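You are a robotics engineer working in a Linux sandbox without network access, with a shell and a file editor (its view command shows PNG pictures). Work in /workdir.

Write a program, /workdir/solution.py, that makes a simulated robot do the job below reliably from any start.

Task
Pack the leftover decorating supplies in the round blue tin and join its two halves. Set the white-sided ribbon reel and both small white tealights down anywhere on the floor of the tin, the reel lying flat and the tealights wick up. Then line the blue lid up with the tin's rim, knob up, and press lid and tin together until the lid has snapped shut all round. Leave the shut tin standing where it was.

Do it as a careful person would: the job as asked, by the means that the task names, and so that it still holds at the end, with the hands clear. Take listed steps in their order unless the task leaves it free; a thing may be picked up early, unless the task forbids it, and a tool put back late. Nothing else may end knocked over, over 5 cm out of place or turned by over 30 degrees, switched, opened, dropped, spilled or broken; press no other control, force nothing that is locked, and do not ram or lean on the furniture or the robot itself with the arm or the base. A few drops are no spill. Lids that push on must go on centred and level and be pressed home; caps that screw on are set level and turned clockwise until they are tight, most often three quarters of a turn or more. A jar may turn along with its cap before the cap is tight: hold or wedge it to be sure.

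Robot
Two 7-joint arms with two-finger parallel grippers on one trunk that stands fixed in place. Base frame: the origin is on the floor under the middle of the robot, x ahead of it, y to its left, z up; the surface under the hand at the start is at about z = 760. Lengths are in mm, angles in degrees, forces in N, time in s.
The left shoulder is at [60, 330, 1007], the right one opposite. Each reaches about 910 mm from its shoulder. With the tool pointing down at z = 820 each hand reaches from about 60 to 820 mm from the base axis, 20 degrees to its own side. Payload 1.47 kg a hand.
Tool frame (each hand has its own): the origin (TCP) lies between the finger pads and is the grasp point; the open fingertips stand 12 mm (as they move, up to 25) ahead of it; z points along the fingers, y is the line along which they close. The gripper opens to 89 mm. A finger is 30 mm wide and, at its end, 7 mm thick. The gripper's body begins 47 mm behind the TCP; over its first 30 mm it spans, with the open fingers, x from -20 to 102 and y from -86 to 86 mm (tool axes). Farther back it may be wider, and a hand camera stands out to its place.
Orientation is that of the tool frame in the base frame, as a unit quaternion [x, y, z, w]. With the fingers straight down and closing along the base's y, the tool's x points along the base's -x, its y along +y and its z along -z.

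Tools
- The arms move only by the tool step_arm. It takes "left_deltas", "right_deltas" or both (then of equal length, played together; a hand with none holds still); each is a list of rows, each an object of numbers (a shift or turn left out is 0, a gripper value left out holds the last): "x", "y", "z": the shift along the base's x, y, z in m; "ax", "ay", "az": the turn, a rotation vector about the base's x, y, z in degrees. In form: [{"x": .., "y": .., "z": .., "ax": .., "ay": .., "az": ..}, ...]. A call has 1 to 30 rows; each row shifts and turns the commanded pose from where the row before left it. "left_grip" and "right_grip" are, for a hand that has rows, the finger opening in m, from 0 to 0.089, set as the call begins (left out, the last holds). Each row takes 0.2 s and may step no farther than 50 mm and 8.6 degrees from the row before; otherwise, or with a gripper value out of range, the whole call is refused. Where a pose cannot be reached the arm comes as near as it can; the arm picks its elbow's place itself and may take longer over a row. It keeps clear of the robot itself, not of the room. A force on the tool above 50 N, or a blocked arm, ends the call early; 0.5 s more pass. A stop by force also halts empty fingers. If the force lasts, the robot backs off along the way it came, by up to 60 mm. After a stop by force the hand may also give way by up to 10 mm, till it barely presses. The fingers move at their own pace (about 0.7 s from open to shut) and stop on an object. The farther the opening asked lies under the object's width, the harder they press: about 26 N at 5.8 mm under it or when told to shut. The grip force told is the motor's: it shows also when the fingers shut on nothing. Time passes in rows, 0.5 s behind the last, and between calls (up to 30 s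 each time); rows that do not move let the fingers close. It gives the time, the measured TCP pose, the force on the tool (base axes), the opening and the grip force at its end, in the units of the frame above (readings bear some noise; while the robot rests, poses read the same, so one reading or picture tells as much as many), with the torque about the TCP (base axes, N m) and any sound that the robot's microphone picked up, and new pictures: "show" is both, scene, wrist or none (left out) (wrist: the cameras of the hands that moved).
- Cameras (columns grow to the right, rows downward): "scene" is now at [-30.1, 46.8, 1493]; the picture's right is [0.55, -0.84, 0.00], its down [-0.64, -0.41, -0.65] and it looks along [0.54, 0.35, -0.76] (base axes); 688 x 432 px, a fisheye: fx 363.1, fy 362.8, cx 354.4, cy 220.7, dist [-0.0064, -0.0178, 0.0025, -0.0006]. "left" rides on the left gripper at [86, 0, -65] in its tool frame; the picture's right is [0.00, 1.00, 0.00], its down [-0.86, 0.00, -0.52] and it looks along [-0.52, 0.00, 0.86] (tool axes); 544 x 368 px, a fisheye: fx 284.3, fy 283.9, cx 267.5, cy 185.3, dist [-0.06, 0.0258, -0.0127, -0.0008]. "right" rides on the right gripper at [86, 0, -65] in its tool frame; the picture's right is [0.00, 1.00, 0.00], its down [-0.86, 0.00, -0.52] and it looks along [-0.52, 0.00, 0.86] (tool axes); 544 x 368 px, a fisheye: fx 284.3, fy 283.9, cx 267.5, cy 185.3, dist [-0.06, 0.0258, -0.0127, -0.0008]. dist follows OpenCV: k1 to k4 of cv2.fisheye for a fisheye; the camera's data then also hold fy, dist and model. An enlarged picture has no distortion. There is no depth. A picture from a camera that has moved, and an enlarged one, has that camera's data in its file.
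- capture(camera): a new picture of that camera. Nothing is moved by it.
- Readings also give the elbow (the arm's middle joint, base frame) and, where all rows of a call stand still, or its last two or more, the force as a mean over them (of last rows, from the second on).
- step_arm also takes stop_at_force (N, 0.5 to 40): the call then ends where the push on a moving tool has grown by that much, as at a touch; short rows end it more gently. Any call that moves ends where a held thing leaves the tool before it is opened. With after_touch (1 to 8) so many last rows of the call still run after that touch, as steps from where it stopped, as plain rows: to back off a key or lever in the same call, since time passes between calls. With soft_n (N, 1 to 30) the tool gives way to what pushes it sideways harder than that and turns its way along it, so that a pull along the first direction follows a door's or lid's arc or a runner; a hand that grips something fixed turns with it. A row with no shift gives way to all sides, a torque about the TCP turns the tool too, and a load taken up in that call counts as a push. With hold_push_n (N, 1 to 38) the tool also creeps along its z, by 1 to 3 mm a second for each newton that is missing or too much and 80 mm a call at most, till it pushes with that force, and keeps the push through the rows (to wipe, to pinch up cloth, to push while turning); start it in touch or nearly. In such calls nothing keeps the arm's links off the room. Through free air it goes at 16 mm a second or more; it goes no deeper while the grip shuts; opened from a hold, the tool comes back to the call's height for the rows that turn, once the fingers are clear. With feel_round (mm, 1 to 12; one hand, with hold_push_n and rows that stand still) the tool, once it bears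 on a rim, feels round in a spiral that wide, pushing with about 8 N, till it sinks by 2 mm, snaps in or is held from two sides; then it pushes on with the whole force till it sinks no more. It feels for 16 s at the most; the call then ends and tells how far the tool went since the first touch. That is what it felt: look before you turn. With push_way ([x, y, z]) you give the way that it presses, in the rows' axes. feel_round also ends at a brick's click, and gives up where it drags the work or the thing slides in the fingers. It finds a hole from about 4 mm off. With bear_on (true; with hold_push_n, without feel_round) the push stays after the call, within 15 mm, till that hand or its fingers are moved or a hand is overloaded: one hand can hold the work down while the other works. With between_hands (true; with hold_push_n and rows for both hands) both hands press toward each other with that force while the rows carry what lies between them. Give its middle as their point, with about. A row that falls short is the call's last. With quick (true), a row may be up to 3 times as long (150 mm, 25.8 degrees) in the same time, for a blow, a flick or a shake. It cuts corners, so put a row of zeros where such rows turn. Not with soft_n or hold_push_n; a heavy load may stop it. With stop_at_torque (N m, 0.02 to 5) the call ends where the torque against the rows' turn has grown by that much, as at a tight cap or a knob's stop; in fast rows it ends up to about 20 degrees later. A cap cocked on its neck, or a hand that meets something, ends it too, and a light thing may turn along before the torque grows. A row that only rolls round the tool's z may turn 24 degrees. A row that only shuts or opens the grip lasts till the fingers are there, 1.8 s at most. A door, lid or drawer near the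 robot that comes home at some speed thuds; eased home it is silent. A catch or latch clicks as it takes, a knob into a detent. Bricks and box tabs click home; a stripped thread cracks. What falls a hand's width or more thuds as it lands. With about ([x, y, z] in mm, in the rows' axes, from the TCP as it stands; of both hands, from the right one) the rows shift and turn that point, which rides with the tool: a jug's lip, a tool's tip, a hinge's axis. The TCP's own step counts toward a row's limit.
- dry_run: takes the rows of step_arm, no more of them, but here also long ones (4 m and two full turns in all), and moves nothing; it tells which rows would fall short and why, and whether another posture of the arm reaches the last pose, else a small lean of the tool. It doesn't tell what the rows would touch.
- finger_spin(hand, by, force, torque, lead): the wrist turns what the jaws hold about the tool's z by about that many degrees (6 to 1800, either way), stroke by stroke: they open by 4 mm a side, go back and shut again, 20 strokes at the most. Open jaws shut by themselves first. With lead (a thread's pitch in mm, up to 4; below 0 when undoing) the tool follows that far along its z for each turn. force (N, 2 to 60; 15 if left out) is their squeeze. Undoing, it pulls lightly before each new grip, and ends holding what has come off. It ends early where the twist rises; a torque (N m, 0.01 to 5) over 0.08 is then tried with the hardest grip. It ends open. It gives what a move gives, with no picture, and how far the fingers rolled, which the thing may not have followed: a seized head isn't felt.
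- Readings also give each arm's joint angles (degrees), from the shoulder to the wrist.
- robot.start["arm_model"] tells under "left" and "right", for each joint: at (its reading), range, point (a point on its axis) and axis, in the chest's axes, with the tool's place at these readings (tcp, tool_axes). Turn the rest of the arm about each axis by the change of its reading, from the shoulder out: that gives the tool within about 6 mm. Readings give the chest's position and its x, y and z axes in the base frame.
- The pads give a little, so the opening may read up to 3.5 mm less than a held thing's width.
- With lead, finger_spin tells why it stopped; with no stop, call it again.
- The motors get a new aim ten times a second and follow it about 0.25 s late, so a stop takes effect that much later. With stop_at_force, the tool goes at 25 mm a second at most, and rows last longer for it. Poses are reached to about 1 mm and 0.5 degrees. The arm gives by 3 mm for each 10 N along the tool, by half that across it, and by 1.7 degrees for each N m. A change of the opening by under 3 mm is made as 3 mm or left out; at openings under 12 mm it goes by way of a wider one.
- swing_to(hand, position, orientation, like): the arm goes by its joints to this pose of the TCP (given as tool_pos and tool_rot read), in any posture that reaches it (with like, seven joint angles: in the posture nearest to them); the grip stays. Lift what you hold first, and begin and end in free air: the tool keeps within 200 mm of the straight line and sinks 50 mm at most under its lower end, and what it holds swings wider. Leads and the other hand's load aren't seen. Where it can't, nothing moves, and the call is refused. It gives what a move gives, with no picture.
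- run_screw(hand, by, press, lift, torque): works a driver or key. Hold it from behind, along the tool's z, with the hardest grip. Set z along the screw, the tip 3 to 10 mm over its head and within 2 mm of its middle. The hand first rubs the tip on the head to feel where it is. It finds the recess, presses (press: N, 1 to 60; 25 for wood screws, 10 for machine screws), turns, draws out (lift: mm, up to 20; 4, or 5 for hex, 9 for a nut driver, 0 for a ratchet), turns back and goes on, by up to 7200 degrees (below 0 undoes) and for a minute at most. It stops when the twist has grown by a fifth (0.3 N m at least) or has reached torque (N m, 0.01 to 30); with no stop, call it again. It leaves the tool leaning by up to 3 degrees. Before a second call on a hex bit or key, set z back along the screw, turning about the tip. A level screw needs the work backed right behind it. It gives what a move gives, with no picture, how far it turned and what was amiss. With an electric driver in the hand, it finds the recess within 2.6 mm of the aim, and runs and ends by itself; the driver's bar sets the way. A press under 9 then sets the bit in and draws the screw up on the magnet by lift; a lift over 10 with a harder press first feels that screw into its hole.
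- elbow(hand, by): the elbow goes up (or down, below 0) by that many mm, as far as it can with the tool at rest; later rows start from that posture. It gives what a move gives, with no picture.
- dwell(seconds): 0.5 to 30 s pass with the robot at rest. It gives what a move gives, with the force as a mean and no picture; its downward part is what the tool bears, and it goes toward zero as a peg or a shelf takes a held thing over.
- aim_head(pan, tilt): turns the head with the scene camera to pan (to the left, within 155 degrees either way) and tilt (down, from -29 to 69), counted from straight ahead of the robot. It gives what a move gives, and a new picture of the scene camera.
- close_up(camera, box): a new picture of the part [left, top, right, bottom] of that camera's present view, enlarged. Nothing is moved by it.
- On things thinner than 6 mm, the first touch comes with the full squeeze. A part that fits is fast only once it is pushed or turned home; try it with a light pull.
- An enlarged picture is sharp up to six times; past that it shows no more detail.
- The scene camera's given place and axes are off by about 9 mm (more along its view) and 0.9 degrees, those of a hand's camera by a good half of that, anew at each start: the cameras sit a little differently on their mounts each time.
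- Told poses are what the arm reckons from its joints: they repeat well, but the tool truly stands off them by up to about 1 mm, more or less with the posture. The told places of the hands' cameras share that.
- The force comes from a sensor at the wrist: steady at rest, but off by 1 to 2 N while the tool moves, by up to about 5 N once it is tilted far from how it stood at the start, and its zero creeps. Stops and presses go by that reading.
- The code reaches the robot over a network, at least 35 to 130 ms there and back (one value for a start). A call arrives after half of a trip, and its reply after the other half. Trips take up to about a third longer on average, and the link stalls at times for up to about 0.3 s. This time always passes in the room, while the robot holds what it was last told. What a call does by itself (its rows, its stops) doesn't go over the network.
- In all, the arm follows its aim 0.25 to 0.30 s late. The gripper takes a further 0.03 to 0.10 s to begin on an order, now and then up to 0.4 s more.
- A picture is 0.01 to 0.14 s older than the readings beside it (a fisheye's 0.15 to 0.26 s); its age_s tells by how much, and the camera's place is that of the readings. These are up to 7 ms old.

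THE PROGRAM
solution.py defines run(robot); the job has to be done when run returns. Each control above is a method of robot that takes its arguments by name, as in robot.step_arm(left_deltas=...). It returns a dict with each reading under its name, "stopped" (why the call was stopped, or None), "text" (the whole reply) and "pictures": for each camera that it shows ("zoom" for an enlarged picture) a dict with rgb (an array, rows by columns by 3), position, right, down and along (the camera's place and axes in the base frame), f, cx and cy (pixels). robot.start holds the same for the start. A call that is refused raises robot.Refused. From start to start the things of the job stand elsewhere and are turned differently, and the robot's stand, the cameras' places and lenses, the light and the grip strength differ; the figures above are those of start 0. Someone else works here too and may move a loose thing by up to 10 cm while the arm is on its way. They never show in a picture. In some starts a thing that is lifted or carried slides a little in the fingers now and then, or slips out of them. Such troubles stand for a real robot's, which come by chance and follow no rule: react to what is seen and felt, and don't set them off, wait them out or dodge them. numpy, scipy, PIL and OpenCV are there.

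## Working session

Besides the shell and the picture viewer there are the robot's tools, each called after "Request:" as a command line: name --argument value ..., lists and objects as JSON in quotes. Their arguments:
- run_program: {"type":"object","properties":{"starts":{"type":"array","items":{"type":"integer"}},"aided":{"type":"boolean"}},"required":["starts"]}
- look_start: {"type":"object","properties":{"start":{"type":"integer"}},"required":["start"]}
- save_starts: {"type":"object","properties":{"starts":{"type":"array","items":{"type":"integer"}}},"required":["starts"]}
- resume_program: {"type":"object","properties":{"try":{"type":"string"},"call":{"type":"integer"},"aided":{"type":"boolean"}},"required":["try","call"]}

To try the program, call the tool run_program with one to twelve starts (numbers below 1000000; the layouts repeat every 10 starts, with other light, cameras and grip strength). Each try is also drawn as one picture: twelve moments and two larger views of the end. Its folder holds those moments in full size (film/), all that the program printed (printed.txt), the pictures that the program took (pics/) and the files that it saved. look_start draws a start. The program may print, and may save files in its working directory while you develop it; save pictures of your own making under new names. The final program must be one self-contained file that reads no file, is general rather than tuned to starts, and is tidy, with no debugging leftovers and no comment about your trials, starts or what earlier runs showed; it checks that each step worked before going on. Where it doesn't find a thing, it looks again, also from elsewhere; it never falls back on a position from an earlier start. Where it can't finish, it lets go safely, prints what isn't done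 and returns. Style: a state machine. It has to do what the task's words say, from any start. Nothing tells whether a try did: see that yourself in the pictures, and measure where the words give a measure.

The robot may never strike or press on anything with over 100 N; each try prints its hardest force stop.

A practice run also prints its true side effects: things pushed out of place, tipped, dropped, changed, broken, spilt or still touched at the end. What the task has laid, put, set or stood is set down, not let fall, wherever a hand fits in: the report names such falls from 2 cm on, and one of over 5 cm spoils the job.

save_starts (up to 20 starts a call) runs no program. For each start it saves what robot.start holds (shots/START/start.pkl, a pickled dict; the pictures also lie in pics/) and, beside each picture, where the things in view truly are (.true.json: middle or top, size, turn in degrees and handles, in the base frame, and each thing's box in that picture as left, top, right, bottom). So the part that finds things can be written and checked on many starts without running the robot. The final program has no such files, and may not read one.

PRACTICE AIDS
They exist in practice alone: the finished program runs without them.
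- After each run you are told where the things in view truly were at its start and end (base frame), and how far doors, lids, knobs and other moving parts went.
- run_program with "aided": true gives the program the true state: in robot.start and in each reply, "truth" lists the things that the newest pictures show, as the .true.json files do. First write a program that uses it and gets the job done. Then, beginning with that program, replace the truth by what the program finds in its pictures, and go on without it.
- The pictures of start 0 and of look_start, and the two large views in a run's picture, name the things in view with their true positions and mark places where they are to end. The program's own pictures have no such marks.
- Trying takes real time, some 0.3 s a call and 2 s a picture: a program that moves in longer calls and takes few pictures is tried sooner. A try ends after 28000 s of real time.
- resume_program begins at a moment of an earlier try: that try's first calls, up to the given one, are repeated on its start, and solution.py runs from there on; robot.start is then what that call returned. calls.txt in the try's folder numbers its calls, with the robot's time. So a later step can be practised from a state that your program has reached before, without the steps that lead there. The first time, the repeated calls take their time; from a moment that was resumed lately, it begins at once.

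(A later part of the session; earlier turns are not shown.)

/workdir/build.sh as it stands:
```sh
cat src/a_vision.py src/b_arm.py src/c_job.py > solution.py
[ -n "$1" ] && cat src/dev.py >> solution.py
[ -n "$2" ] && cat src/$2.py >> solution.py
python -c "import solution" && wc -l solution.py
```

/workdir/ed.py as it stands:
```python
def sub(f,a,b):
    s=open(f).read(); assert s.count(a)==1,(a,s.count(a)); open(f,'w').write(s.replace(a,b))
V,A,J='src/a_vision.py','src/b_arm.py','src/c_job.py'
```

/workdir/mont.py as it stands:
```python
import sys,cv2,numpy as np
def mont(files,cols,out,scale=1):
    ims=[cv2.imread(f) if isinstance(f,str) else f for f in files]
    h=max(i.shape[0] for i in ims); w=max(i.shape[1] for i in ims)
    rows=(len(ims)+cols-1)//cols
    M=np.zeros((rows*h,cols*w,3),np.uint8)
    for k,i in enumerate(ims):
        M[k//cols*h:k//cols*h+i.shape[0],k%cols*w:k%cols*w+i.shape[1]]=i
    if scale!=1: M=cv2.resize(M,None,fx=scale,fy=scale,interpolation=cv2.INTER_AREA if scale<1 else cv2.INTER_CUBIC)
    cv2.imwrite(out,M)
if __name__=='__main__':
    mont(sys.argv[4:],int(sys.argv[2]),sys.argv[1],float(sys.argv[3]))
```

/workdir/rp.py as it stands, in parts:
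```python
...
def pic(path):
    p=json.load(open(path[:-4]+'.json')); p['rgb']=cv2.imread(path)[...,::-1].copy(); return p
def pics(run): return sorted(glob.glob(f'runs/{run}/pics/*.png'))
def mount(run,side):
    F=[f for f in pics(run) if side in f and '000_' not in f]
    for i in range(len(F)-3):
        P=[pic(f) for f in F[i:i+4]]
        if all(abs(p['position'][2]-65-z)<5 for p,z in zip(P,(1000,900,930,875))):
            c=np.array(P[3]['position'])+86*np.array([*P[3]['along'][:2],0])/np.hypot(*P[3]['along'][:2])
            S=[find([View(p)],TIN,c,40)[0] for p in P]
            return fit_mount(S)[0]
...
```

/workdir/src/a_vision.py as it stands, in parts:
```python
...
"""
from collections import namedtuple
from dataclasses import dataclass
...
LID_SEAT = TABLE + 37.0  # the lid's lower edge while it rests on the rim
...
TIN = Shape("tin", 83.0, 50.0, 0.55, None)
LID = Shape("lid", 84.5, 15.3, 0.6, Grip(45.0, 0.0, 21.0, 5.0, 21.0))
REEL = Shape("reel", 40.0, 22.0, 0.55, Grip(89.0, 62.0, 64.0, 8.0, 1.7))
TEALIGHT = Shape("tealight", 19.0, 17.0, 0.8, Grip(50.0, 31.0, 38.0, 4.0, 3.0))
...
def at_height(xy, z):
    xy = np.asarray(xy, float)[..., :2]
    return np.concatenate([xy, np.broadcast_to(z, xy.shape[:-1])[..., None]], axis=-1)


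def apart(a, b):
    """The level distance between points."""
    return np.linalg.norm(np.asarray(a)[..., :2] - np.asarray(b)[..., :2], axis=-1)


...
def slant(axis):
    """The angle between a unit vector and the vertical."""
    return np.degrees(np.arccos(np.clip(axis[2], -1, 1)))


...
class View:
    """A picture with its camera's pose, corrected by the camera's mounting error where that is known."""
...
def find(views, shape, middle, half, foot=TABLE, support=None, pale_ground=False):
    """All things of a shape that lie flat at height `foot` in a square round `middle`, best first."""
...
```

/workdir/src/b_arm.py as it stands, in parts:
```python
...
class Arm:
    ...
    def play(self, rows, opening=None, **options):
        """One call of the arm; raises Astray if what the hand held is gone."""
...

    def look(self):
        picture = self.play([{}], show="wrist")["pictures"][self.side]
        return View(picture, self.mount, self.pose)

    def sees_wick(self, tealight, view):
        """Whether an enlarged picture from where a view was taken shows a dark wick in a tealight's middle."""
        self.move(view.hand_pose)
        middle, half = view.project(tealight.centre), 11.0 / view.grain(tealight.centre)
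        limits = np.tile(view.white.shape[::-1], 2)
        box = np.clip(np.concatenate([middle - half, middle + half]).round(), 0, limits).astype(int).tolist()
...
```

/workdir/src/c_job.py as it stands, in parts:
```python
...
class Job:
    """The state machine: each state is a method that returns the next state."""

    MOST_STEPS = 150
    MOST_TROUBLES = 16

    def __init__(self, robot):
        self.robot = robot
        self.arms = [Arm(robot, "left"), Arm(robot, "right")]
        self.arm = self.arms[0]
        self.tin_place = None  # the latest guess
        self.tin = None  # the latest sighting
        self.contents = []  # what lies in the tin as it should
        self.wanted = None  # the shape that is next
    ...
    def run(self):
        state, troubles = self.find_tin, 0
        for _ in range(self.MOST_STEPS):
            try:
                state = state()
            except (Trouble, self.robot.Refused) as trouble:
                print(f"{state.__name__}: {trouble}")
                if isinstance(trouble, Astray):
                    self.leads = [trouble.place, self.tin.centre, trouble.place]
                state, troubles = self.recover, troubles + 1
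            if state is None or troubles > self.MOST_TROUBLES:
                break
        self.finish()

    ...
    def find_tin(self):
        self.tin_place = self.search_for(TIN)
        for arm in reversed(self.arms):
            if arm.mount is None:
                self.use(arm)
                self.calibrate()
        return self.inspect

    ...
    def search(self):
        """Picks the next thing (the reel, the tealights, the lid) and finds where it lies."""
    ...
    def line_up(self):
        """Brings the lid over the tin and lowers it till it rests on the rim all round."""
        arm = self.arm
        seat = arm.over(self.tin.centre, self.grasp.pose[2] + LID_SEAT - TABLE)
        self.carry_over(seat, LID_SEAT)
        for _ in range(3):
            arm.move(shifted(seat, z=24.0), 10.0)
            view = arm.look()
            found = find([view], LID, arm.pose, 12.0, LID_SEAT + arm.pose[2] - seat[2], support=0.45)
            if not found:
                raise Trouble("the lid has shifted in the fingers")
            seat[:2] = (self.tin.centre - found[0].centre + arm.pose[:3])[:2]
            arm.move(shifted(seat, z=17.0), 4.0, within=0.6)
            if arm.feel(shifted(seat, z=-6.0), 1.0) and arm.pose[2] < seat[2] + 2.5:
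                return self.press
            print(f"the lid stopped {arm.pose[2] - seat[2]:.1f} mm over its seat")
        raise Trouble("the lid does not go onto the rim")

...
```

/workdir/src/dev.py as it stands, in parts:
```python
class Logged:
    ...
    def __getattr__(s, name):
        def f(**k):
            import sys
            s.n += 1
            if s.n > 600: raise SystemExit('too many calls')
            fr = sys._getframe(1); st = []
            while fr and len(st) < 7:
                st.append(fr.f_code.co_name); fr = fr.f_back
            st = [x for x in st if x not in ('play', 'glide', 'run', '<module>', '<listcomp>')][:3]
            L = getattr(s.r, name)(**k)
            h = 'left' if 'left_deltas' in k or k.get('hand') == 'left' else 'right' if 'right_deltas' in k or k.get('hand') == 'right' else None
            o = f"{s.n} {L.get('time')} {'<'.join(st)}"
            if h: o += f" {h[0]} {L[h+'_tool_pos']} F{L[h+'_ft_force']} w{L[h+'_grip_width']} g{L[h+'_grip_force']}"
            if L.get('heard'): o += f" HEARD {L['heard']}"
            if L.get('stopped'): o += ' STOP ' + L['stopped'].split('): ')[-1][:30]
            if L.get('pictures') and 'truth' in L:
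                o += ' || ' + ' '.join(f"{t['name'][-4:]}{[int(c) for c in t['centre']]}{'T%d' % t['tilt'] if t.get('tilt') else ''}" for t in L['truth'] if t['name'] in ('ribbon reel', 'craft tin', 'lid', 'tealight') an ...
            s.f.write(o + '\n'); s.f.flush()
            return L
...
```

```bash
cd /workdir && cat > t3.py <<'EOF'
from rp import *
import re
def looks(run):
    L=[l for l in open(f'runs/{run}/log.txt') if ' look<' in l]
    F=[f for f in pics(run) if ('left' in f or 'right' in f) and '000_' not in f]
    assert len(L)==len(F)
    return list(zip(L,F))
def tcp(l): return np.array(eval(re.search(r' [lr] (\[.*?\])',l).group(1)))
def tru(l,n):
    m=re.search(n+r'(\[[^]]*\])(T\d+)?',l.split('||')[1]); return (np.array(eval(m.group(1)),float),m.group(2)) if m else (np.full(3,np.nan),None)
if __name__=='__main__':
  for run in sys.argv[1:]:
    m=mount(run,'right'); print(run,m.round(2))
    LF=looks(run)
    for l,f in LF:
        if 'right' not in f: continue
        if 'look<sight_tin<search' in l:
            t=find([View(pic(f),m)],TIN,tcp(l),30)[0]
            print('  tin err',(t.centre-tru(l,'tin')[0])[:2].round(1),'r %.1f slant %.1f sup %.2f'%(t.radius,slant(t.axis),t.support))
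        if 'look<line_up' in l:
            z=tcp(l)[2]-46.3
            s=find([View(pic(f),m)],LID,tcp(l),12,z,support=.2)
            c,T=tru(l,'lid')
            print('     lid',T,'dz %.1f'%(c[2]-17-z),[((x.centre-c)[:2].round(1),'r %.1f slant %.1f sup %.2f'%(x.radius,slant(x.axis),x.support)) for x in s[:1]])
EOF
python t3.py $(ls runs | grep "^026")
```

```text
026_start30 [-1.58  3.83  8.04  0.31 -0.03  0.15]
  tin err [ 1.3 -1. ] r 83.0 slant 0.2 sup 0.99
     lid None dz 0.0 [(array([ 1.1, -0.1]), 'r 84.9 slant 0.1 sup 0.71')]
026_start31 [-3.65 -2.03 -0.08 -0.07 -0.14 -0.05]
  tin err [-0.   0.8] r 83.0 slant 0.1 sup 0.93
     lid None dz 0.3 [(array([0.2, 1.3]), 'r 85.3 slant 0.1 sup 0.78')]
026_start32 [-2.58  5.37 -7.07 -0.09 -0.38 -0.23]
  tin err [-0.7 -0.7] r 82.9 slant 0.1 sup 0.96
     lid T3 dz -3.0 [(array([-1.4, -4.6]), 'r 84.0 slant 0.0 sup 0.28')]
  tin err [-0.7 -0.7] r 82.8 slant 0.1 sup 0.93
     lid T2 dz -2.5 [(array([-4.6,  0.3]), 'r 83.2 slant 0.0 sup 0.37')]
  tin err [-0.6 -0.7] r 83.0 slant 0.1 sup 0.90
     lid T1 dz 1.1 [(array([-0.4, -0.9]), 'r 85.4 slant 0.1 sup 0.75')]
026_start33 [ 0.5  -1.1   0.77 -0.04 -0.04  0.02]
  tin err [-1.  1.] r 82.8 slant 0.1 sup 0.97
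     lid T3 dz -2.6 [(array([-1.4, -1. ]), 'r 83.6 slant 0.0 sup 0.31')]
  tin err [-0.6  0.9] r 83.1 slant 0.2 sup 0.96
     lid None dz -0.7 [(array([-1.2,  0.9]), 'r 84.5 slant 0.1 sup 0.78')]
026_start34 [ 3.89  5.21  0.09  0.18  0.03 -0.03]
  tin err [-1.  -0.6] r 82.1 slant 0.2 sup 0.95
     lid None dz 0.1 [(array([-0.2, -1.2]), 'r 84.5 slant 0.1 sup 0.77')]
026_start35 [-0.32  7.19 -2.27 -0.29  0.15  0.25]
  tin err [0.1 1.2] r 82.9 slant 0.0 sup 0.98
     lid T1 dz -2.9 [(array([-2. ,  0.9]), 'r 82.2 slant 0.1 sup 0.69')]
     lid T1 dz -3.5 [(array([-2.9,  0.5]), 'r 82.1 slant 0.1 sup 0.68')]
     lid T2 dz -3.6 [(array([-2.3,  0.6]), 'r 82.7 slant 0.0 sup 0.49')]
  tin err [-0.6  1.5] r 82.9 slant 0.0 sup 0.99
     lid T5 dz -2.8 []
  tin err [-2.3  2.6] r 82.4 slant 0.0 sup 0.99
     lid None dz -0.9 [(array([-0.4,  1.1]), 'r 84.3 slant 0.1 sup 0.80')]
     lid T1 dz -0.2 [(array([0.2, 1.8]), 'r 84.5 slant 0.2 sup 0.82')]
026_start36 [-2.87  0.74  7.88  0.18  0.1   0.39]
  tin err [0.5 0.4] r 82.9 slant 0.0 sup 0.97
     lid T1 dz 0.8 [(array([-0.3,  0.8]), 'r 84.8 slant 0.1 sup 0.78')]
026_start37 [ 0.24  0.19  5.2   0.12 -0.07 -0.25]
  tin err [ 0.3 -0.9] r 82.9 slant 0.0 sup 0.96
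     lid None dz 0.3 [(array([ 0.5, -1.3]), 'r 84.6 slant 0.1 sup 0.73')]
026_start38 [-3.56 -2.93  2.25  0.16  0.13  0.21]
  tin err [-0.2 -1.6] r 82.9 slant 0.1 sup 0.97
     lid None dz 0.9 [(array([ 0.2, -1.1]), 'r 85.6 slant 0.1 sup 0.71')]
026_start39 [-1.44 -1.51 -4.06 -0.07 -0.09 -0.02]
  tin err [1.  0.7] r 83.0 slant 0.1 sup 0.94
     lid None dz 0.2 [(array([2.2, 0.7]), 'r 85.4 slant 0.1 sup 0.68')]
```

```bash
cd /workdir && grep -B2 "look<sight_tin<search" runs/026_start35/log.txt runs/026_start34/log.txt runs/026_start32/log.txt | cut -d/ -f2- | cut -c1-125; python - <<'EOF'
from t3 import *
# residual scatter of all tin sightings against the run's own median, by how far the hand moved in the look call
rows=[]
for run in sorted(os.listdir('runs')):
    if not run.startswith('026'): continue
    A=open(f'runs/{run}/log.txt').read().split('\n')
    for side in ('left','right'):
        m=mount(run,side); E=[]
        for l,f in looks(run):
            if side in f and 'look<sight_tin' in l and 'calibrate' not in l:
                t=find([View(pic(f),m)],TIN,tcp(l),30)[0]
                prev=A[A.index(l.rstrip('\n'))-1]
                E.append([*(t.centre-tru(l,'tin')[0])[:2],t.radius,*(tcp(l)-tcp(prev)),pic(f)['age_s']])
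        if len(E)>2:
            E=np.array(E); E[:,:2]-=np.median(E[:,:2],axis=0); rows+=list(E)
R=np.array(rows); e=np.hypot(R[:,0],R[:,1])
print(len(R),np.percentile(e,[50,90,99]))
np.set_printoptions(suppress=True)
print(R[np.argsort(-e)[:12]].round(2))
print(np.corrcoef(R[:,0],R[:,3])[0,1],np.corrcoef(R[:,1],R[:,4])[0,1],np.corrcoef(R[:,2],R[:,5])[0,1])
EOF
```

```text
026_start35/log.txt-218 385.6 lookouts<search_for<search || reel[425, -3, 775] ight[491, -9, 772] ight[431, -67, 772]  tin[44
026_start35/log.txt-219 389.4 move<sight_tin<search r [451.0, -16.8, 874.9] F[0.2, 0.4, -0.5] w88.7 g0.1
026_start35/log.txt:220 390.2 look<sight_tin<search r [450.7, -16.8, 874.8] F[0.1, 0.0, -0.3] w88.7 g0.1 || reel[425, -3, 775
--
026_start35/log.txt-276 478.5 lookouts<search_for<search || reel[425, -3, 775] ight[491, -9, 772] ight[432, -67, 772]  tin[45
026_start35/log.txt-277 483.0 move<sight_tin<search r [450.0, -16.3, 876.4] F[0.1, 0.1, -0.2] w88.7 g0.1
026_start35/log.txt:278 484.6 look<sight_tin<search r [449.6, -16.5, 875.1] F[0.2, 0.1, -0.3] w88.7 g0.1 || reel[425, -3, 775
--
026_start35/log.txt-318 549.6 lookouts<search_for<search || reel[425, -3, 775] ight[491, -9, 772] ight[432, -67, 772]  tin[45
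026_start35/log.txt-319 554.1 move<sight_tin<search r [450.3, -16.3, 876.0] F[0.2, -0.2, -0.3] w88.7 g0.0
026_start35/log.txt:320 555.7 look<sight_tin<search r [449.0, -15.3, 874.7] F[0.3, -0.2, -0.2] w88.7 g0.0 || reel[425, -3, 77
--
026_start34/log.txt-147 253.5 lookouts<search_for<search || reel[590, 24, 775] ight[530, -3, 772] ight[531, 62, 772]  tin[563
026_start34/log.txt-148 258.3 move<sight_tin<search r [562.8, 21.8, 876.1] F[0.0, 0.3, 0.0] w88.7 g0.0
026_start34/log.txt:149 259.9 look<sight_tin<search r [562.7, 22.9, 875.1] F[0.0, 0.3, -0.2] w88.7 g0.0 || reel[590, 24, 775]
--
026_start32/log.txt-167 296.8 lookouts<search_for<search || reel[521, 95, 775] ight[454, 108, 772] ight[466, 45, 772]  tin[49
026_start32/log.txt-168 301.3 move<sight_tin<search r [495.1, 94.9, 874.7] F[-0.1, -0.5, 0.3] w88.7 g0.0
026_start32/log.txt:169 302.1 look<sight_tin<search r [495.0, 95.1, 874.7] F[-0.4, -0.5, 0.1] w88.7 g0.1 || reel[521, 95, 775
--
026_start32/log.txt-210 366.4 lookouts<search_for<search || reel[521, 95, 775] ight[454, 108, 772] ight[466, 45, 772]  tin[49
026_start32/log.txt-211 370.8 move<sight_tin<search r [494.4, 94.5, 875.6] F[0.2, 0.0, 0.4] w88.7 g0.0
026_start32/log.txt:212 371.8 look<sight_tin<search r [494.0, 93.9, 875.3] F[0.0, -0.4, 0.0] w88.7 g0.1 || reel[521, 95, 775]
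--
026_start32/log.txt-276 483.8 lookouts<search_for<search || reel[521, 95, 775] ight[454, 108, 772] ight[466, 45, 772]  tin[49
026_start32/log.txt-277 488.1 move<sight_tin<search r [492.7, 94.3, 875.6] F[0.0, -0.5, 0.5] w88.7 g0.1
026_start32/log.txt:278 488.9 look<sight_tin<search r [493.2, 93.8, 874.6] F[-0.2, -0.7, 0.3] w88.7 g0.1 || reel[521, 95, 775
148 [0.17007241 0.41507379 0.63003829]
[[-1.86  1.07 82.36 -1.3   1.   -1.3   0.26]
 [-0.25 -0.64 82.77  0.1  -0.1   0.    0.19]
 [-0.04  0.56 83.26 -0.1   0.1   0.    0.22]
 [ 0.49 -0.27 82.93 -0.3   0.   -0.1   0.26]
 [ 0.54  0.02 83.44  0.1   0.1   0.    0.23]
 [-0.13 -0.49 82.88 -0.4  -0.1   0.5   0.2 ]
 [-0.05 -0.5  83.    0.    0.   -0.2   0.23]
 [ 0.47  0.1  83.07 -0.4  -0.1   0.    0.21]
 [ 0.13  0.45 83.33 -0.2   0.1  -0.1   0.24]
 [-0.43 -0.16 82.99  0.1   0.1  -0.1   0.19]
 [-0.01  0.45 83.45 -0.1  -0.1  -0.1   0.24]
 [ 0.39  0.22 82.89 -0.1   0.4   0.1   0.21]]
0.293838867922281 0.22205490642296102 0.16473468098644328
```

```bash
cd /workdir && cat > t4.py <<'EOF'
from t3 import *
from multiprocessing import Pool
def one(run):
    out=[]
    try: LF=looks(run); m=mount(run,'right')
    except Exception as e: return []
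    if m is None: return []
    t=None
    for l,f in LF:
        if 'right' not in f: continue
        if 'look<sight_tin' in l:
            t=find([View(pic(f),m)],TIN,tcp(l),30); t=t and t[0].centre-tru(l,'tin')[0]
        if 'look<line_up' in l and t is not None and len(t):
            z=tcp(l)[2]-46.3; v=View(pic(f),m)
            s=find([v],LID,tcp(l),12,z,support=.2)
            c,T=tru(l,'lid')
            if not s: out.append((run,T,c[2]-17-z,0,0,9,9,9)); continue
            x=s[0]; cc=v.place+(x.centre-v.place)*LID.radius/x.radius
            out.append((run,T,c[2]-17-z,x.support,x.radius,apart(x.centre-c,t),apart(cc-c,t),cc[2]-LID.height-(c[2]-17)))
    return out
R=sum(Pool(2).map(one,[r for r in sorted(os.listdir('runs')) if r>='014']),[])
for r in sorted(R,key=lambda r:r[3]): print(r[0],r[1],' '.join('%.2f'%x for x in r[2:]))
EOF
python t4.py
```

```text
014_start1 T4 -1.20 0.00 0.00 9.00 9.00 9.00
026_start35 T5 -2.80 0.00 0.00 9.00 9.00 9.00
023_start1 T4 -2.30 0.22 84.31 4.13 4.08 2.08
014_start1 T3 -2.00 0.26 83.61 3.47 2.95 0.94
016_start13 T5 -1.70 0.26 84.48 5.49 5.48 1.67
026_start32 T3 -3.00 0.28 84.04 4.02 3.79 2.44
023_start4 T3 -2.60 0.28 83.90 2.56 2.31 1.98
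026_start33 T3 -2.60 0.31 83.63 2.01 1.83 1.62
023_start1 T3 -1.40 0.32 84.79 2.40 2.49 1.74
023_start7 T4 0.40 0.33 85.28 5.47 5.92 0.54
026_start32 T2 -2.50 0.37 83.18 3.98 3.12 0.83
026_start35 T2 -3.60 0.49 82.69 2.46 0.73 1.39
016_start12 None 0.70 0.61 85.38 0.51 0.71 0.32
016_start5 T1 0.40 0.61 84.58 0.29 0.21 -0.31
024_start0 T1 0.40 0.62 84.78 0.57 0.71 -0.07
024_start8 T1 -0.60 0.63 84.19 0.95 1.08 0.29
014_start1 None 0.30 0.65 84.58 0.54 0.55 -0.21
016_start16 None 0.80 0.66 85.15 0.40 0.36 -0.13
016_start18 T1 0.60 0.67 84.66 0.42 0.59 -0.41
023_start4 T1 1.20 0.68 85.44 0.78 1.12 -0.25
014_start3 None -0.30 0.68 84.68 0.21 0.35 0.53
026_start35 T1 -3.50 0.68 82.07 3.10 0.80 0.50
026_start39 None 0.20 0.68 85.40 1.17 0.49 0.83
016_start19 None 0.20 0.69 84.68 0.49 0.39 0.00
023_start9 None 1.00 0.69 84.98 0.64 1.11 -0.43
026_start35 T1 -2.90 0.69 82.19 2.11 0.46 0.07
016_start11 None -0.10 0.70 84.69 0.26 0.40 0.33
023_start7 T1 0.40 0.70 84.66 0.46 0.55 -0.21
026_start30 None 0.00 0.71 84.93 0.88 0.92 0.46
026_start38 None 0.90 0.71 85.63 0.69 0.69 0.32
024_start2 None 0.10 0.72 84.48 0.98 0.99 -0.12
015_start7 None -0.10 0.73 84.40 1.43 1.36 -0.02
026_start37 None 0.30 0.73 84.62 0.45 0.44 -0.17
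026_start32 T1 1.10 0.75 85.40 0.30 0.93 -0.00
018_start13 None 0.90 0.77 85.19 0.43 0.41 -0.11
018_start5 None 0.10 0.77 84.95 0.71 0.81 0.41
026_start34 None 0.10 0.77 84.54 1.02 0.99 -0.05
015_start6 T1 0.40 0.78 84.64 0.58 0.59 -0.23
015_start8 None 0.30 0.78 84.38 0.12 0.22 -0.42
023_start1 T1 -0.10 0.78 84.21 1.02 0.75 -0.25
014_start2 None 0.40 0.78 85.22 0.78 1.39 0.46
026_start31 None 0.30 0.78 85.31 0.49 0.54 0.60
026_start33 None -0.70 0.78 84.53 0.58 0.62 0.74
026_start36 T1 0.80 0.78 84.82 0.95 1.18 -0.46
014_start0 None -0.50 0.79 84.53 0.26 0.25 0.54
016_start10 None -0.40 0.79 84.40 0.16 0.06 0.29
016_start15 None 0.50 0.79 85.12 0.84 0.30 0.12
016_start14 None -0.40 0.80 84.26 0.74 0.76 0.13
026_start35 None -0.90 0.80 84.29 2.37 2.48 0.65
016_start13 None -0.10 0.81 84.93 0.59 1.02 0.60
026_start35 T1 -0.20 0.82 84.53 2.54 2.51 0.24
015_start9 T1 0.60 0.83 84.38 1.91 1.79 -0.74
016_start17 T1 -0.30 0.85 84.87 0.35 0.70 0.69
016_start4 None 0.00 0.85 84.25 0.84 0.69 -0.25
```

```bash
cd /workdir && cat > t5.py <<'EOF'
from t3 import *
from multiprocessing import Pool
def one(run):
    out=[]
    try: LF=looks(run); M={s:mount(run,s) for s in ('left','right')}
    except Exception as e: return []
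    for i,(l,f) in enumerate(LF):
        m=M['left' if 'left' in f else 'right']
        if m is None: continue
        v=View(pic(f),m); T=tru(l,'tin')[0]
        sup=lambda s: s[0].support if s else 0
        if 'look<check' in l: out.append(('check',run,sup(find([v],LID,tcp(l),8,LID_SEAT-1,support=.2))))
        if 'look<set_down' in l and not np.isnan(T[0]): out.append(('tin in set_down',run,sup(find([v],TIN,T,4,support=.1))))
        if 'look<sight_tin' in l and 'calib' not in l: out.append(('sight_tin',run,sup(find([v],TIN,tcp(l),8,support=.1))))
        if 'look<pick' in l or 'look<survey' in l:
            C=[(n,np.array(eval(c),float)) for n,c in re.findall(r'(reel|ight|lid)(\[[^]]*\])',l.split('||')[1])]
            if C:
                n,c=min(C,key=lambda t:apart(t[1],tcp(l)))
                if apart(c,tcp(l))<40 and c[2]<780:
                    out.append((l.split()[2].split('<')[1]+' '+n,run,sup(find([v],dict(reel=REEL,ight=TEALIGHT,lid=LID)[n],c,6,support=.1))))
    return out
R=sum(Pool(2).map(one,[r for r in sorted(os.listdir('runs')) if r>='014' and r[:3] not in ('020','017')]),[])
for k in sorted(set(r[0] for r in R)):
    X=sorted((r[2],r[1]) for r in R if r[0]==k)
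    print(k,len(X),'median %.2f'%X[len(X)//2][0],[('%.2f'%a,b) for a,b in X[:4]])
EOF
time python t5.py
```

```text
check 39 median 0.93 [('0.83', '023_start1'), ('0.86', '016_start12'), ('0.87', '026_start32'), ('0.88', '015_start9')]
pick ight 79 median 0.94 [('0.69', '014_start2'), ('0.74', '016_start13'), ('0.76', '021_start3'), ('0.76', '025_start2')]
pick lid 58 median 0.81 [('0.73', '014_start1'), ('0.75', '016_start12'), ('0.75', '016_start16'), ('0.76', '023_start1')]
pick reel 43 median 0.99 [('0.85', '022_start0'), ('0.93', '026_start32'), ('0.97', '015_start8'), ('0.97', '016_start10')]
sight_tin 513 median 0.97 [('0.00', '025_start5'), ('0.11', '015_start5'), ('0.12', '015_start5'), ('0.13', '015_start5')]
survey ight 119 median 1.00 [('0.97', '015_start7'), ('0.97', '016_start14'), ('0.97', '016_start15'), ('0.97', '026_start35')]
survey lid 82 median 0.95 [('0.82', '024_start8'), ('0.84', '015_start9'), ('0.88', '016_start13'), ('0.88', '016_start5')]
survey reel 73 median 0.96 [('0.56', '016_start4'), ('0.85', '016_start10'), ('0.88', '016_start18'), ('0.89', '014_start0')]
tin in set_down 118 median 0.66 [('0.53', '022_start0'), ('0.53', '025_start0'), ('0.53', '026_start39'), ('0.55', '014_start2')]
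real	0m47.559s
user	1m28.906s
sys	0m1.133s
```

```bash
cd /workdir && python - <<'EOF'
from ed import *
sub(A,'''    def look(self):
        picture = self.play([{}], show="wrist")["pictures"][self.side]
        return View(picture, self.mount, self.pose)
''','''    def look(self):
        """A view from the hand's camera, taken once the hand has come to rest."""
        for _ in range(3):
            before = self.pose
            picture = self.play([{}], show="wrist")["pictures"][self.side]
            if np.linalg.norm(self.pose - before) < 1.2:
                break
        return View(picture, self.mount, self.pose)
''')
sub(J,'''            seat[:2] = (self.tin.centre - found[0].centre + arm.pose[:3])[:2]
''','''            lid = view.place + (found[0].centre - view.place) * LID.radius / found[0].radius
            seat[:3] = arm.pose[:3] + at_height(self.tin.centre, LID_SEAT + LID.height) - lid
''')
sub(J,'''    MOST_STEPS = 150
    MOST_TROUBLES = 16
''','''    MOST_STEPS = 250
    MOST_TROUBLES = 12  # with any one thing
''')
sub(J,'''        state, troubles = self.find_tin, 0
''','''        state, troubles = self.find_tin, Counter()
''')
sub(J,'''                state, troubles = self.recover, troubles + 1
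            if state is None or troubles > self.MOST_TROUBLES:
''','''                troubles[len(self.contents)] += 1
                state = self.recover
            if state is None or troubles[len(self.contents)] > self.MOST_TROUBLES:
''')
sub(V,"from collections import namedtuple","from collections import Counter, namedtuple")
EOF
sed -i 's/s.n > 600/s.n > 900/' src/dev.py; sh build.sh dev
```

```text
1088 solution.py
```

Request:
run_program --starts '[40,41,42,43,44,45,46,47,48,49]' --aided true

```text
start 40: the program ran to its end; ended at 319 s after 180 calls; force stops 0; side effects: none; picture: runs/027_start40/film.png
truly, at the start (base frame, mm): ribbon reel middle [361.0, 430.0, 771.0], turned 94.0 degrees; craft tin top [495.0, 60.0, 764.0], turned -82.0 degrees; tealight middle [534.0, 462.0, 768.0], turned -170.0 degrees; tealight middle [598.0, -88.0, 768.0], turned -87.0 degrees; craft tin middle [495.0, 60.0, 785.0], turned -82.0 degrees; lid middle [460.0, -140.0, 777.0], turned -90.0 degrees; polishing cloth middle [678.0, 483.0, 761.0], its own corners [[571.0, 580.0, 761.0], [579.0, 382.0, 761.0], [778.0, 390.0, 761.0], [770.0, 587.0, 761.0]], 100% lying open; tripod leg middle [621.0, -59.0, 786.0], turned to -0.0 degrees (shut 0.0, open 62.0); table tripod middle [664.0, -116.0, 827.0], turned 8.0 degrees; tripod leg middle [637.0, -182.0, 786.0], turned to -0.0 degrees (shut 0.0, open 62.0)
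truly, at the end (base frame, mm): ribbon reel middle [521.0, 59.0, 775.0], turned 43.0 degrees; craft tin top [494.0, 59.0, 764.0], turned -82.0 degrees; tealight middle [462.0, 33.0, 772.0], turned -169.0 degrees; craft tin middle [494.0, 59.0, 785.0], turned -82.0 degrees; polishing cloth middle [678.0, 483.0, 761.0], its own corners [[571.0, 580.0, 761.0], [579.0, 382.0, 761.0], [778.0, 390.0, 761.0], [770.0, 587.0, 761.0]], 100% lying open; lid middle [494.0, 59.0, 813.0], turned -50.0 degrees; tripod leg middle [637.0, -182.0, 786.0], turned to -0.0 degrees (shut 0.0, open 62.0); border sticker pack middle [681.0, -559.0, 765.0], turned -126.0 degrees
truly, parts that move: tripod leg turns from 0 (shut) to 62 (open) degrees: -0 at the start, -0 to -0 on the way, -0 at the end; tripod leg turns from 0 (shut) to 62 (open) degrees: -0 at the start, -0 to -0 on the way, -0 at the end; tripod leg turns from 0 (shut) to 62 (open) degrees: -0 at the start, -0 to -0 on the way, -0 at the end; tripod leg turns from 0 (shut) to 62 (open) degrees: -0 at the start, -0 to -0 on the way, -0 at the end
took the reel at [361. 430.]
set the reel down at [522.  60.]
took the tealight at [533. 461.]
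set the tealight down at [463.  33.]
took the tealight at [598. -89.]
set the tealight down at [464.  97.]
took the lid at [ 460. -140.]
Done: the reel and both tealights are in the tin, and its lid has snapped shut.

start 41: the program ran to its end; ended at 308 s after 182 calls; force stops 0; side effects: none; picture: runs/027_start41/film.png
truly, at the start (base frame, mm): ribbon reel middle [332.0, 281.0, 771.0], turned -90.0 degrees; craft tin top [456.0, 97.0, 764.0], turned 1.0 degrees; tealight middle [516.0, 331.0, 768.0], turned -102.0 degrees; tealight middle [585.0, -82.0, 768.0], turned 106.0 degrees; craft tin middle [456.0, 97.0, 785.0], turned 1.0 degrees; table tripod middle [664.0, -116.0, 827.0], turned 8.0 degrees; tripod leg middle [621.0, -59.0, 786.0], turned to -0.0 degrees (shut 0.0, open 62.0); lid middle [460.0, -140.0, 777.0], turned -90.0 degrees; tripod leg middle [637.0, -182.0, 786.0], turned to -0.0 degrees (shut 0.0, open 62.0); tripod leg middle [736.0, -106.0, 786.0], turned to -0.0 degrees (shut 0.0, open 62.0); polishing cloth middle [678.0, 483.0, 761.0], its own corners [[571.0, 580.0, 761.0], [579.0, 382.0, 761.0], [778.0, 390.0, 761.0], [770.0, 587.0, 761.0]], 100% lying open; tall vase middle [794.0, 97.0, 873.0], turned -90.0 degrees
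truly, at the end (base frame, mm): ribbon reel middle [483.0, 97.0, 775.0], turned -112.0 degrees; craft tin top [455.0, 96.0, 764.0], turned 1.0 degrees; tealight middle [438.0, 146.0, 772.0], turned -13.0 degrees; tealight middle [414.0, 73.0, 772.0], turned -82.0 degrees; craft tin middle [455.0, 96.0, 785.0], turned 1.0 degrees; lid middle [455.0, 96.0, 813.0], turned -68.0 degrees; polishing cloth middle [678.0, 483.0, 761.0], its own corners [[571.0, 580.0, 761.0], [579.0, 382.0, 761.0], [778.0, 390.0, 761.0], [770.0, 587.0, 761.0]], 100% lying open; tripod leg middle [637.0, -182.0, 786.0], turned to -0.0 degrees (shut 0.0, open 62.0); border sticker pack middle [681.0, -559.0, 765.0], turned -126.0 degrees
truly, parts that move: tripod leg turns from 0 (shut) to 62 (open) degrees: -0 at the start, -0 to -0 on the way, -0 at the end; tripod leg turns from 0 (shut) to 62 (open) degrees: -0 at the start, -0 to -0 on the way, -0 at the end; tripod leg turns from 0 (shut) to 62 (open) degrees: -0 at the start, -0 to -0 on the way, -0 at the end; tripod leg turns from 0 (shut) to 62 (open) degrees: -0 at the start, -0 to -0 on the way, -0 at the end
took the reel at [332. 281.]
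set the reel down at [483.  97.]
took the tealight at [586. -83.]
set the tealight down at [414.  73.]
took the tealight at [515. 330.]
set the tealight down at [438. 147.]
took the lid at [ 461. -141.]
Done: the reel and both tealights are in the tin, and its lid has snapped shut.

start 42: the program ran to its end; ended at 312 s after 183 calls; force stops 0; side effects: none; picture: runs/027_start42/film.png
truly, at the start (base frame, mm): ribbon reel middle [539.0, 423.0, 771.0], turned -90.0 degrees; craft tin top [494.0, 95.0, 764.0], turned -111.0 degrees; tealight middle [456.0, 243.0, 768.0], turned 81.0 degrees; tealight middle [649.0, -117.0, 768.0], turned -101.0 degrees; craft tin middle [494.0, 95.0, 785.0], turned -111.0 degrees; lid middle [510.0, -140.0, 777.0], turned -90.0 degrees; tripod leg middle [671.0, -59.0, 786.0], turned to -0.0 degrees (shut 0.0, open 62.0); table tripod middle [714.0, -116.0, 827.0], turned 8.0 degrees; tripod leg middle [687.0, -182.0, 786.0], turned to -0.0 degrees (shut 0.0, open 62.0); tripod leg middle [786.0, -106.0, 786.0], turned to -0.0 degrees (shut 0.0, open 62.0); polishing cloth middle [728.0, 483.0, 761.0], its own corners [[621.0, 580.0, 761.0], [629.0, 382.0, 761.0], [828.0, 390.0, 761.0], [820.0, 587.0, 761.0]], 100% lying open
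truly, at the end (base frame, mm): ribbon reel middle [520.0, 94.0, 775.0], turned -130.0 degrees; craft tin top [493.0, 94.0, 764.0], turned -111.0 degrees; tealight middle [452.0, 109.0, 772.0], turned 23.0 degrees; tealight middle [465.0, 45.0, 772.0], turned 140.0 degrees; craft tin middle [493.0, 94.0, 785.0], turned -111.0 degrees; lid middle [493.0, 94.0, 813.0], turned -69.0 degrees
truly, parts that move: tripod leg turns from 0 (shut) to 62 (open) degrees: -0 at the start, -0 to -0 on the way, -0 at the end; tripod leg turns from 0 (shut) to 62 (open) degrees: -0 at the start, -0 to -0 on the way, -0 at the end; tripod leg turns from 0 (shut) to 62 (open) degrees: -0 at the start, -0 to -0 on the way, -0 at the end; tripod leg turns from 0 (shut) to 62 (open) degrees: -0 at the start, -0 to -0 on the way, -0 at the end
took the reel at [539. 423.]
set the reel down at [521.  95.]
took the tealight at [ 648. -116.]
set the tealight down at [467.  48.]
took the tealight at [456. 243.]
set the tealight down at [454. 110.]
took the lid at [ 509. -140.]
Done: the reel and both tealights are in the tin, and its lid has snapped shut.

start 43: the program ran to its end; ended at 322 s after 184 calls; force stops 0; side effects: none; picture: runs/027_start43/film.png
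truly, at the start (base frame, mm): ribbon reel middle [402.0, 129.0, 771.0], turned 175.0 degrees; craft tin top [540.0, -20.0, 764.0], turned -90.0 degrees; tealight middle [601.0, 122.0, 768.0], turned -94.0 degrees; tealight middle [682.0, -61.0, 768.0], turned -7.0 degrees; craft tin middle [540.0, -20.0, 785.0], turned -90.0 degrees; lid middle [510.0, -240.0, 777.0], turned -90.0 degrees; tripod leg middle [671.0, -159.0, 786.0], turned to -0.0 degrees (shut 0.0, open 62.0); table tripod middle [714.0, -216.0, 827.0], turned 8.0 degrees; tripod leg middle [687.0, -282.0, 786.0], turned to -0.0 degrees (shut 0.0, open 62.0); tripod leg middle [786.0, -206.0, 786.0], turned to -0.0 degrees (shut 0.0, open 62.0)
truly, at the end (base frame, mm): ribbon reel middle [565.0, -11.0, 775.0], turned -153.0 degrees; craft tin top [538.0, -21.0, 764.0], turned -90.0 degrees; tealight middle [523.0, -60.0, 772.0], turned -26.0 degrees; tealight middle [500.0, -6.0, 772.0], turned -33.0 degrees; craft tin middle [538.0, -21.0, 785.0], turned -90.0 degrees; tripod leg middle [687.0, -282.0, 786.0], turned to -0.0 degrees (shut 0.0, open 62.0)
truly, parts that move: tripod leg turns from 0 (shut) to 62 (open) degrees: -0 at the start, -0 to -0 on the way, -0 at the end; tripod leg turns from 0 (shut) to 62 (open) degrees: -0 at the start, -0 to -0 on the way, -0 at the end; tripod leg turns from 0 (shut) to 62 (open) degrees: -0 at the start, -0 to -0 on the way, -0 at the end; tripod leg turns from 0 (shut) to 62 (open) degrees: -0 at the start, -0 to -0 on the way, -0 at the end
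took the reel at [402. 129.]
set the reel down at [566. -10.]
took the tealight at [680. -61.]
set the tealight down at [501.  -5.]
took the tealight at [600. 122.]
set the tealight down at [525. -59.]
took the lid at [ 509. -240.]
Done: the reel and both tealights are in the tin, and its lid has snapped shut.

start 44: the program ran to its end; ended at 309 s after 184 calls; force stops 0; side effects: none; picture: runs/027_start44/film.png
truly, at the start (base frame, mm): ribbon reel middle [441.0, 322.0, 771.0], turned 176.0 degrees; craft tin top [563.0, 24.0, 764.0], turned 63.0 degrees; tealight middle [600.0, 249.0, 768.0], turned 177.0 degrees; tealight middle [728.0, 36.0, 768.0], turned -86.0 degrees; craft tin middle [563.0, 24.0, 785.0], turned 63.0 degrees; lid middle [560.0, -190.0, 777.0], turned -90.0 degrees; tripod leg middle [721.0, -109.0, 786.0], turned to -0.0 degrees (shut 0.0, open 62.0); table tripod middle [764.0, -166.0, 827.0], turned 8.0 degrees; tripod leg middle [737.0, -232.0, 786.0], turned to -0.0 degrees (shut 0.0, open 62.0)
truly, at the end (base frame, mm): ribbon reel middle [588.0, 23.0, 775.0], turned 148.0 degrees; craft tin top [563.0, 22.0, 764.0], turned 64.0 degrees; tealight middle [540.0, -19.0, 772.0], turned -157.0 degrees; tealight middle [518.0, 39.0, 772.0], turned 142.0 degrees; craft tin middle [563.0, 22.0, 785.0], turned 64.0 degrees
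truly, parts that move: tripod leg turns from 0 (shut) to 62 (open) degrees: -0 at the start, -0 to -0 on the way, -0 at the end; tripod leg turns from 0 (shut) to 62 (open) degrees: -0 at the start, -0 to -0 on the way, -0 at the end; tripod leg turns from 0 (shut) to 62 (open) degrees: -0 at the start, -0 to -0 on the way, -0 at the end; tripod leg turns from 0 (shut) to 62 (open) degrees: -0 at the start, -0 to -0 on the way, -0 at the end
took the reel at [441. 322.]
set the reel down at [589.  24.]
took the tealight at [726.  36.]
set the tealight down at [517.  40.]
took the tealight at [599. 249.]
set the tealight down at [538. -18.]
took the lid at [ 559. -189.]
Done: the reel and both tealights are in the tin, and its lid has snapped shut.

start 45: the program ran to its end; ended at 299 s after 180 calls; force stops 0; side effects: none; picture: runs/027_start45/film.png
truly, at the start (base frame, mm): ribbon reel middle [496.0, 182.0, 771.0], turned 92.0 degrees; craft tin top [449.0, -17.0, 764.0], turned 37.0 degrees; tealight middle [372.0, 259.0, 768.0], turned 13.0 degrees; tealight middle [636.0, 69.0, 768.0], turned -10.0 degrees; craft tin middle [449.0, -17.0, 785.0], turned 37.0 degrees; lid middle [510.0, -240.0, 777.0], turned -90.0 degrees; tripod leg middle [671.0, -159.0, 786.0], turned to -0.0 degrees (shut 0.0, open 62.0); table tripod middle [714.0, -216.0, 827.0], turned 8.0 degrees; tripod leg middle [687.0, -282.0, 786.0], turned to -0.0 degrees (shut 0.0, open 62.0); tripod leg middle [786.0, -206.0, 786.0], turned to -0.0 degrees (shut 0.0, open 62.0)
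truly, at the end (base frame, mm): ribbon reel middle [423.0, -5.0, 775.0], turned 52.0 degrees; craft tin top [447.0, -19.0, 764.0], turned 37.0 degrees; tealight middle [490.0, -19.0, 772.0], turned 8.0 degrees; tealight middle [429.0, -69.0, 772.0], turned 69.0 degrees; craft tin middle [447.0, -19.0, 785.0], turned 37.0 degrees; tripod leg middle [687.0, -282.0, 786.0], turned to -0.0 degrees (shut 0.0, open 62.0)
truly, parts that move: tripod leg turns from 0 (shut) to 62 (open) degrees: -0 at the start, -0 to -0 on the way, -0 at the end; tripod leg turns from 0 (shut) to 62 (open) degrees: -0 at the start, -0 to -0 on the way, -0 at the end; tripod leg turns from 0 (shut) to 62 (open) degrees: -0 at the start, -0 to -0 on the way, -0 at the end; tripod leg turns from 0 (shut) to 62 (open) degrees: -0 at the start, -0 to -0 on the way, -0 at the end
took the reel at [496. 181.]
set the reel down at [426.  -4.]
took the tealight at [371. 259.]
set the tealight down at [491. -18.]
took the tealight at [635.  69.]
set the tealight down at [431. -68.]
took the lid at [ 508. -240.]
Done: the reel and both tealights are in the tin, and its lid has snapped shut.

start 46: the program ran to its end; ended at 376 s after 224 calls; force stops 0; side effects: none; picture: runs/027_start46/film.png
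truly, at the start (base frame, mm): ribbon reel middle [466.0, 245.0, 771.0], turned -90.0 degrees; craft tin top [462.0, -18.0, 764.0], turned 36.0 degrees; tealight middle [571.0, 232.0, 768.0], turned -15.0 degrees; tealight middle [645.0, -249.0, 768.0], turned -164.0 degrees; craft tin middle [462.0, -18.0, 785.0], turned 36.0 degrees; lid middle [510.0, -240.0, 777.0], turned -90.0 degrees; tripod leg middle [671.0, -159.0, 786.0], turned to -0.0 degrees (shut 0.0, open 62.0); table tripod middle [714.0, -216.0, 827.0], turned 8.0 degrees; tripod leg middle [687.0, -282.0, 786.0], turned to -0.0 degrees (shut 0.0, open 62.0); polishing cloth middle [728.0, 383.0, 761.0], its own corners [[621.0, 480.0, 761.0], [629.0, 282.0, 761.0], [828.0, 290.0, 761.0], [820.0, 487.0, 761.0]], 100% lying open
truly, at the end (base frame, mm): ribbon reel middle [437.0, -8.0, 775.0], turned -121.0 degrees; craft tin top [460.0, -22.0, 764.0], turned 35.0 degrees; tealight middle [502.0, -14.0, 772.0], turned -21.0 degrees; tealight middle [487.0, -69.0, 772.0], turned 153.0 degrees; craft tin middle [460.0, -22.0, 785.0], turned 35.0 degrees; tripod leg middle [687.0, -282.0, 786.0], turned to -0.0 degrees (shut 0.0, open 62.0)
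truly, parts that move: tripod leg turns from 0 (shut) to 62 (open) degrees: -0 at the start, -0 to -0 on the way, -0 at the end; tripod leg turns from 0 (shut) to 62 (open) degrees: -0 at the start, -0 to -0 on the way, -0 at the end; tripod leg turns from 0 (shut) to 62 (open) degrees: -0 at the start, -0 to -0 on the way, -0 at the end; tripod leg turns from 0 (shut) to 62 (open) degrees: -0 at the start, -0 to -0 on the way, -0 at the end
took the reel at [466. 245.]
set the reel down at [439.  -5.]
took the tealight at [570. 231.]
set the tealight down at [504. -11.]
took the tealight at [ 645. -248.]
set the tealight down at [489. -65.]
took the lid at [ 510. -239.]
line_up: the lid has shifted in the fingers
took the lid at [ 511. -238.]
Done: the reel and both tealights are in the tin, and its lid has snapped shut.

start 47: the program ran to its end; ended at 368 s after 213 calls; force stops 0; side effects: none; picture: runs/027_start47/film.png
truly, at the start (base frame, mm): ribbon reel middle [485.0, 347.0, 771.0], turned -173.0 degrees; craft tin top [508.0, 22.0, 764.0], turned 2.0 degrees; tealight middle [599.0, 220.0, 768.0], turned -88.0 degrees; tealight middle [670.0, -50.0, 768.0], turned -90.0 degrees; craft tin middle [508.0, 22.0, 785.0], turned 2.0 degrees; lid middle [510.0, -190.0, 777.0], turned -90.0 degrees; polishing cloth middle [728.0, 433.0, 761.0], its own corners [[621.0, 530.0, 761.0], [629.0, 332.0, 761.0], [828.0, 340.0, 761.0], [820.0, 537.0, 761.0]], 100% lying open; tripod leg middle [671.0, -109.0, 786.0], turned to -0.0 degrees (shut 0.0, open 62.0); table tripod middle [714.0, -166.0, 827.0], turned 8.0 degrees; tripod leg middle [687.0, -232.0, 786.0], turned to -0.0 degrees (shut 0.0, open 62.0)
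truly, at the end (base frame, mm): ribbon reel middle [535.0, 22.0, 775.0], turned 139.0 degrees; craft tin top [508.0, 23.0, 764.0], turned 2.0 degrees; tealight middle [472.0, 2.0, 772.0], turned -76.0 degrees; tealight middle [486.0, 63.0, 772.0], turned -3.0 degrees; craft tin middle [508.0, 23.0, 785.0], turned 2.0 degrees
truly, parts that move: tripod leg turns from 0 (shut) to 62 (open) degrees: -0 at the start, -0 to -0 on the way, -0 at the end; tripod leg turns from 0 (shut) to 62 (open) degrees: -0 at the start, -0 to -0 on the way, -0 at the end; tripod leg turns from 0 (shut) to 62 (open) degrees: -0 at the start, -0 to -0 on the way, -0 at the end; tripod leg turns from 0 (shut) to 62 (open) degrees: -0 at the start, -0 to -0 on the way, -0 at the end
the reel is no longer to be seen at [485. 347.]
the reel lies at [452. 429. 760.], tilted by 5 degrees
took the reel at [452. 429.]
set the reel down at [535.  22.]
took the tealight at [598. 219.]
set the tealight down at [471.   1.]
took the tealight at [668. -50.]
set the tealight down at [484.  63.]
took the lid at [ 509. -189.]
Done: the reel and both tealights are in the tin, and its lid has snapped shut.

start 48: the program ran to its end; ended at 348 s after 206 calls; force stops 0; side effects: none; picture: runs/027_start48/film.png
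truly, at the start (base frame, mm): ribbon reel middle [500.0, 359.0, 771.0], turned -87.0 degrees; craft tin top [486.0, 11.0, 764.0], turned -89.0 degrees; tealight middle [546.0, 259.0, 768.0], turned 81.0 degrees; tealight middle [700.0, -269.0, 768.0], turned -91.0 degrees; craft tin middle [486.0, 11.0, 785.0], turned -89.0 degrees; lid middle [560.0, -240.0, 777.0], turned -90.0 degrees; tripod leg middle [721.0, -159.0, 786.0], turned to -0.0 degrees (shut 0.0, open 62.0); table tripod middle [764.0, -216.0, 827.0], turned 8.0 degrees; tripod leg middle [737.0, -282.0, 786.0], turned to -0.0 degrees (shut 0.0, open 62.0)
truly, at the end (base frame, mm): ribbon reel middle [513.0, 10.0, 775.0], turned -126.0 degrees; craft tin top [485.0, 10.0, 764.0], turned -89.0 degrees; tealight middle [476.0, 64.0, 772.0], turned 173.0 degrees; tealight middle [443.0, 4.0, 772.0], turned 128.0 degrees; craft tin middle [485.0, 10.0, 785.0], turned -89.0 degrees
truly, parts that move: tripod leg turns from 0 (shut) to 62 (open) degrees: -0 at the start, -0 to -0 on the way, -0 at the end; tripod leg turns from 0 (shut) to 62 (open) degrees: -0 at the start, -0 to -0 on the way, -0 at the end; tripod leg turns from 0 (shut) to 62 (open) degrees: -0 at the start, -0 to -0 on the way, -0 at the end; tripod leg turns from 0 (shut) to 62 (open) degrees: -0 at the start, -0 to -0 on the way, -0 at the end
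took the reel at [500. 359.]
set the reel down at [513.  11.]
took the tealight at [ 700. -269.]
set_down: the tealight slipped out of the fingers
the tealight lies at [ 687. -240.  758.], tilted by 1 degrees
took the tealight at [ 687. -240.]
set the tealight down at [445.   4.]
took the tealight at [546. 259.]
set the tealight down at [477.  64.]
took the lid at [ 560. -240.]
Done: the reel and both tealights are in the tin, and its lid has snapped shut.

start 49: the program ran to its end; ended at 516 s after 301 calls; force stops 0; side effects: none; picture: runs/027_start49/film.png
truly, at the start (base frame, mm): ribbon reel middle [359.0, 168.0, 771.0], turned 91.0 degrees; craft tin top [412.0, -18.0, 764.0], turned 106.0 degrees; tealight middle [475.0, 298.0, 768.0], turned 169.0 degrees; tealight middle [599.0, 79.0, 768.0], turned 12.0 degrees; craft tin middle [412.0, -18.0, 785.0], turned 106.0 degrees; lid middle [460.0, -240.0, 777.0], turned -90.0 degrees; tripod leg middle [621.0, -159.0, 786.0], turned to -0.0 degrees (shut 0.0, open 62.0); table tripod middle [664.0, -216.0, 827.0], turned 8.0 degrees; tripod leg middle [637.0, -282.0, 786.0], turned to -0.0 degrees (shut 0.0, open 62.0); tripod leg middle [736.0, -206.0, 786.0], turned to -0.0 degrees (shut 0.0, open 62.0); tall vase middle [794.0, -3.0, 873.0], turned -90.0 degrees; polishing cloth middle [678.0, 383.0, 761.0], its own corners [[571.0, 480.0, 761.0], [579.0, 282.0, 761.0], [778.0, 290.0, 761.0], [770.0, 487.0, 761.0]], 100% lying open
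truly, at the end (base frame, mm): ribbon reel middle [389.0, -2.0, 775.0], turned 76.0 degrees; craft tin top [410.0, -20.0, 764.0], turned 106.0 degrees; tealight middle [452.0, -19.0, 772.0], turned 141.0 degrees; tealight middle [418.0, -61.0, 772.0], turned 112.0 degrees; craft tin middle [410.0, -20.0, 785.0], turned 106.0 degrees; tripod leg middle [637.0, -282.0, 786.0], turned to -0.0 degrees (shut 0.0, open 62.0); polishing cloth middle [678.0, 383.0, 761.0], its own corners [[571.0, 480.0, 761.0], [579.0, 282.0, 761.0], [778.0, 290.0, 761.0], [770.0, 487.0, 761.0]], 100% lying open; table tripod middle [664.0, -216.0, 827.0], turned 8.0 degrees; tripod leg middle [621.0, -159.0, 786.0], turned to -0.0 degrees (shut 0.0, open 62.0); lid middle [410.0, -20.0, 813.0], turned -60.0 degrees
truly, parts that move: tripod leg turns from 0 (shut) to 62 (open) degrees: -0 at the start, -0 to -0 on the way, -0 at the end; tripod leg turns from 0 (shut) to 62 (open) degrees: -0 at the start, -0 to -0 on the way, -0 at the end; tripod leg turns from 0 (shut) to 62 (open) degrees: -0 at the start, -0 to -0 on the way, -0 at the end
took the reel at [359. 168.]
set the reel down at [391.  -0.]
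the tealight is no longer to be seen at [475. 298.]
the tealight lies at [407. 356. 758.], tilted by 1 degrees
took the tealight at [407. 356.]
set the tealight down at [454. -18.]
took the tealight at [598.  79.]
set the tealight down at [420. -59.]
took the lid at [ 461. -240.]
line_up: the lid has shifted in the fingers
took the lid at [ 461. -240.]
line_up: the lid has shifted in the fingers
took the lid at [ 462. -240.]
Done: the reel and both tealights are in the tin, and its lid has snapped shut.
```

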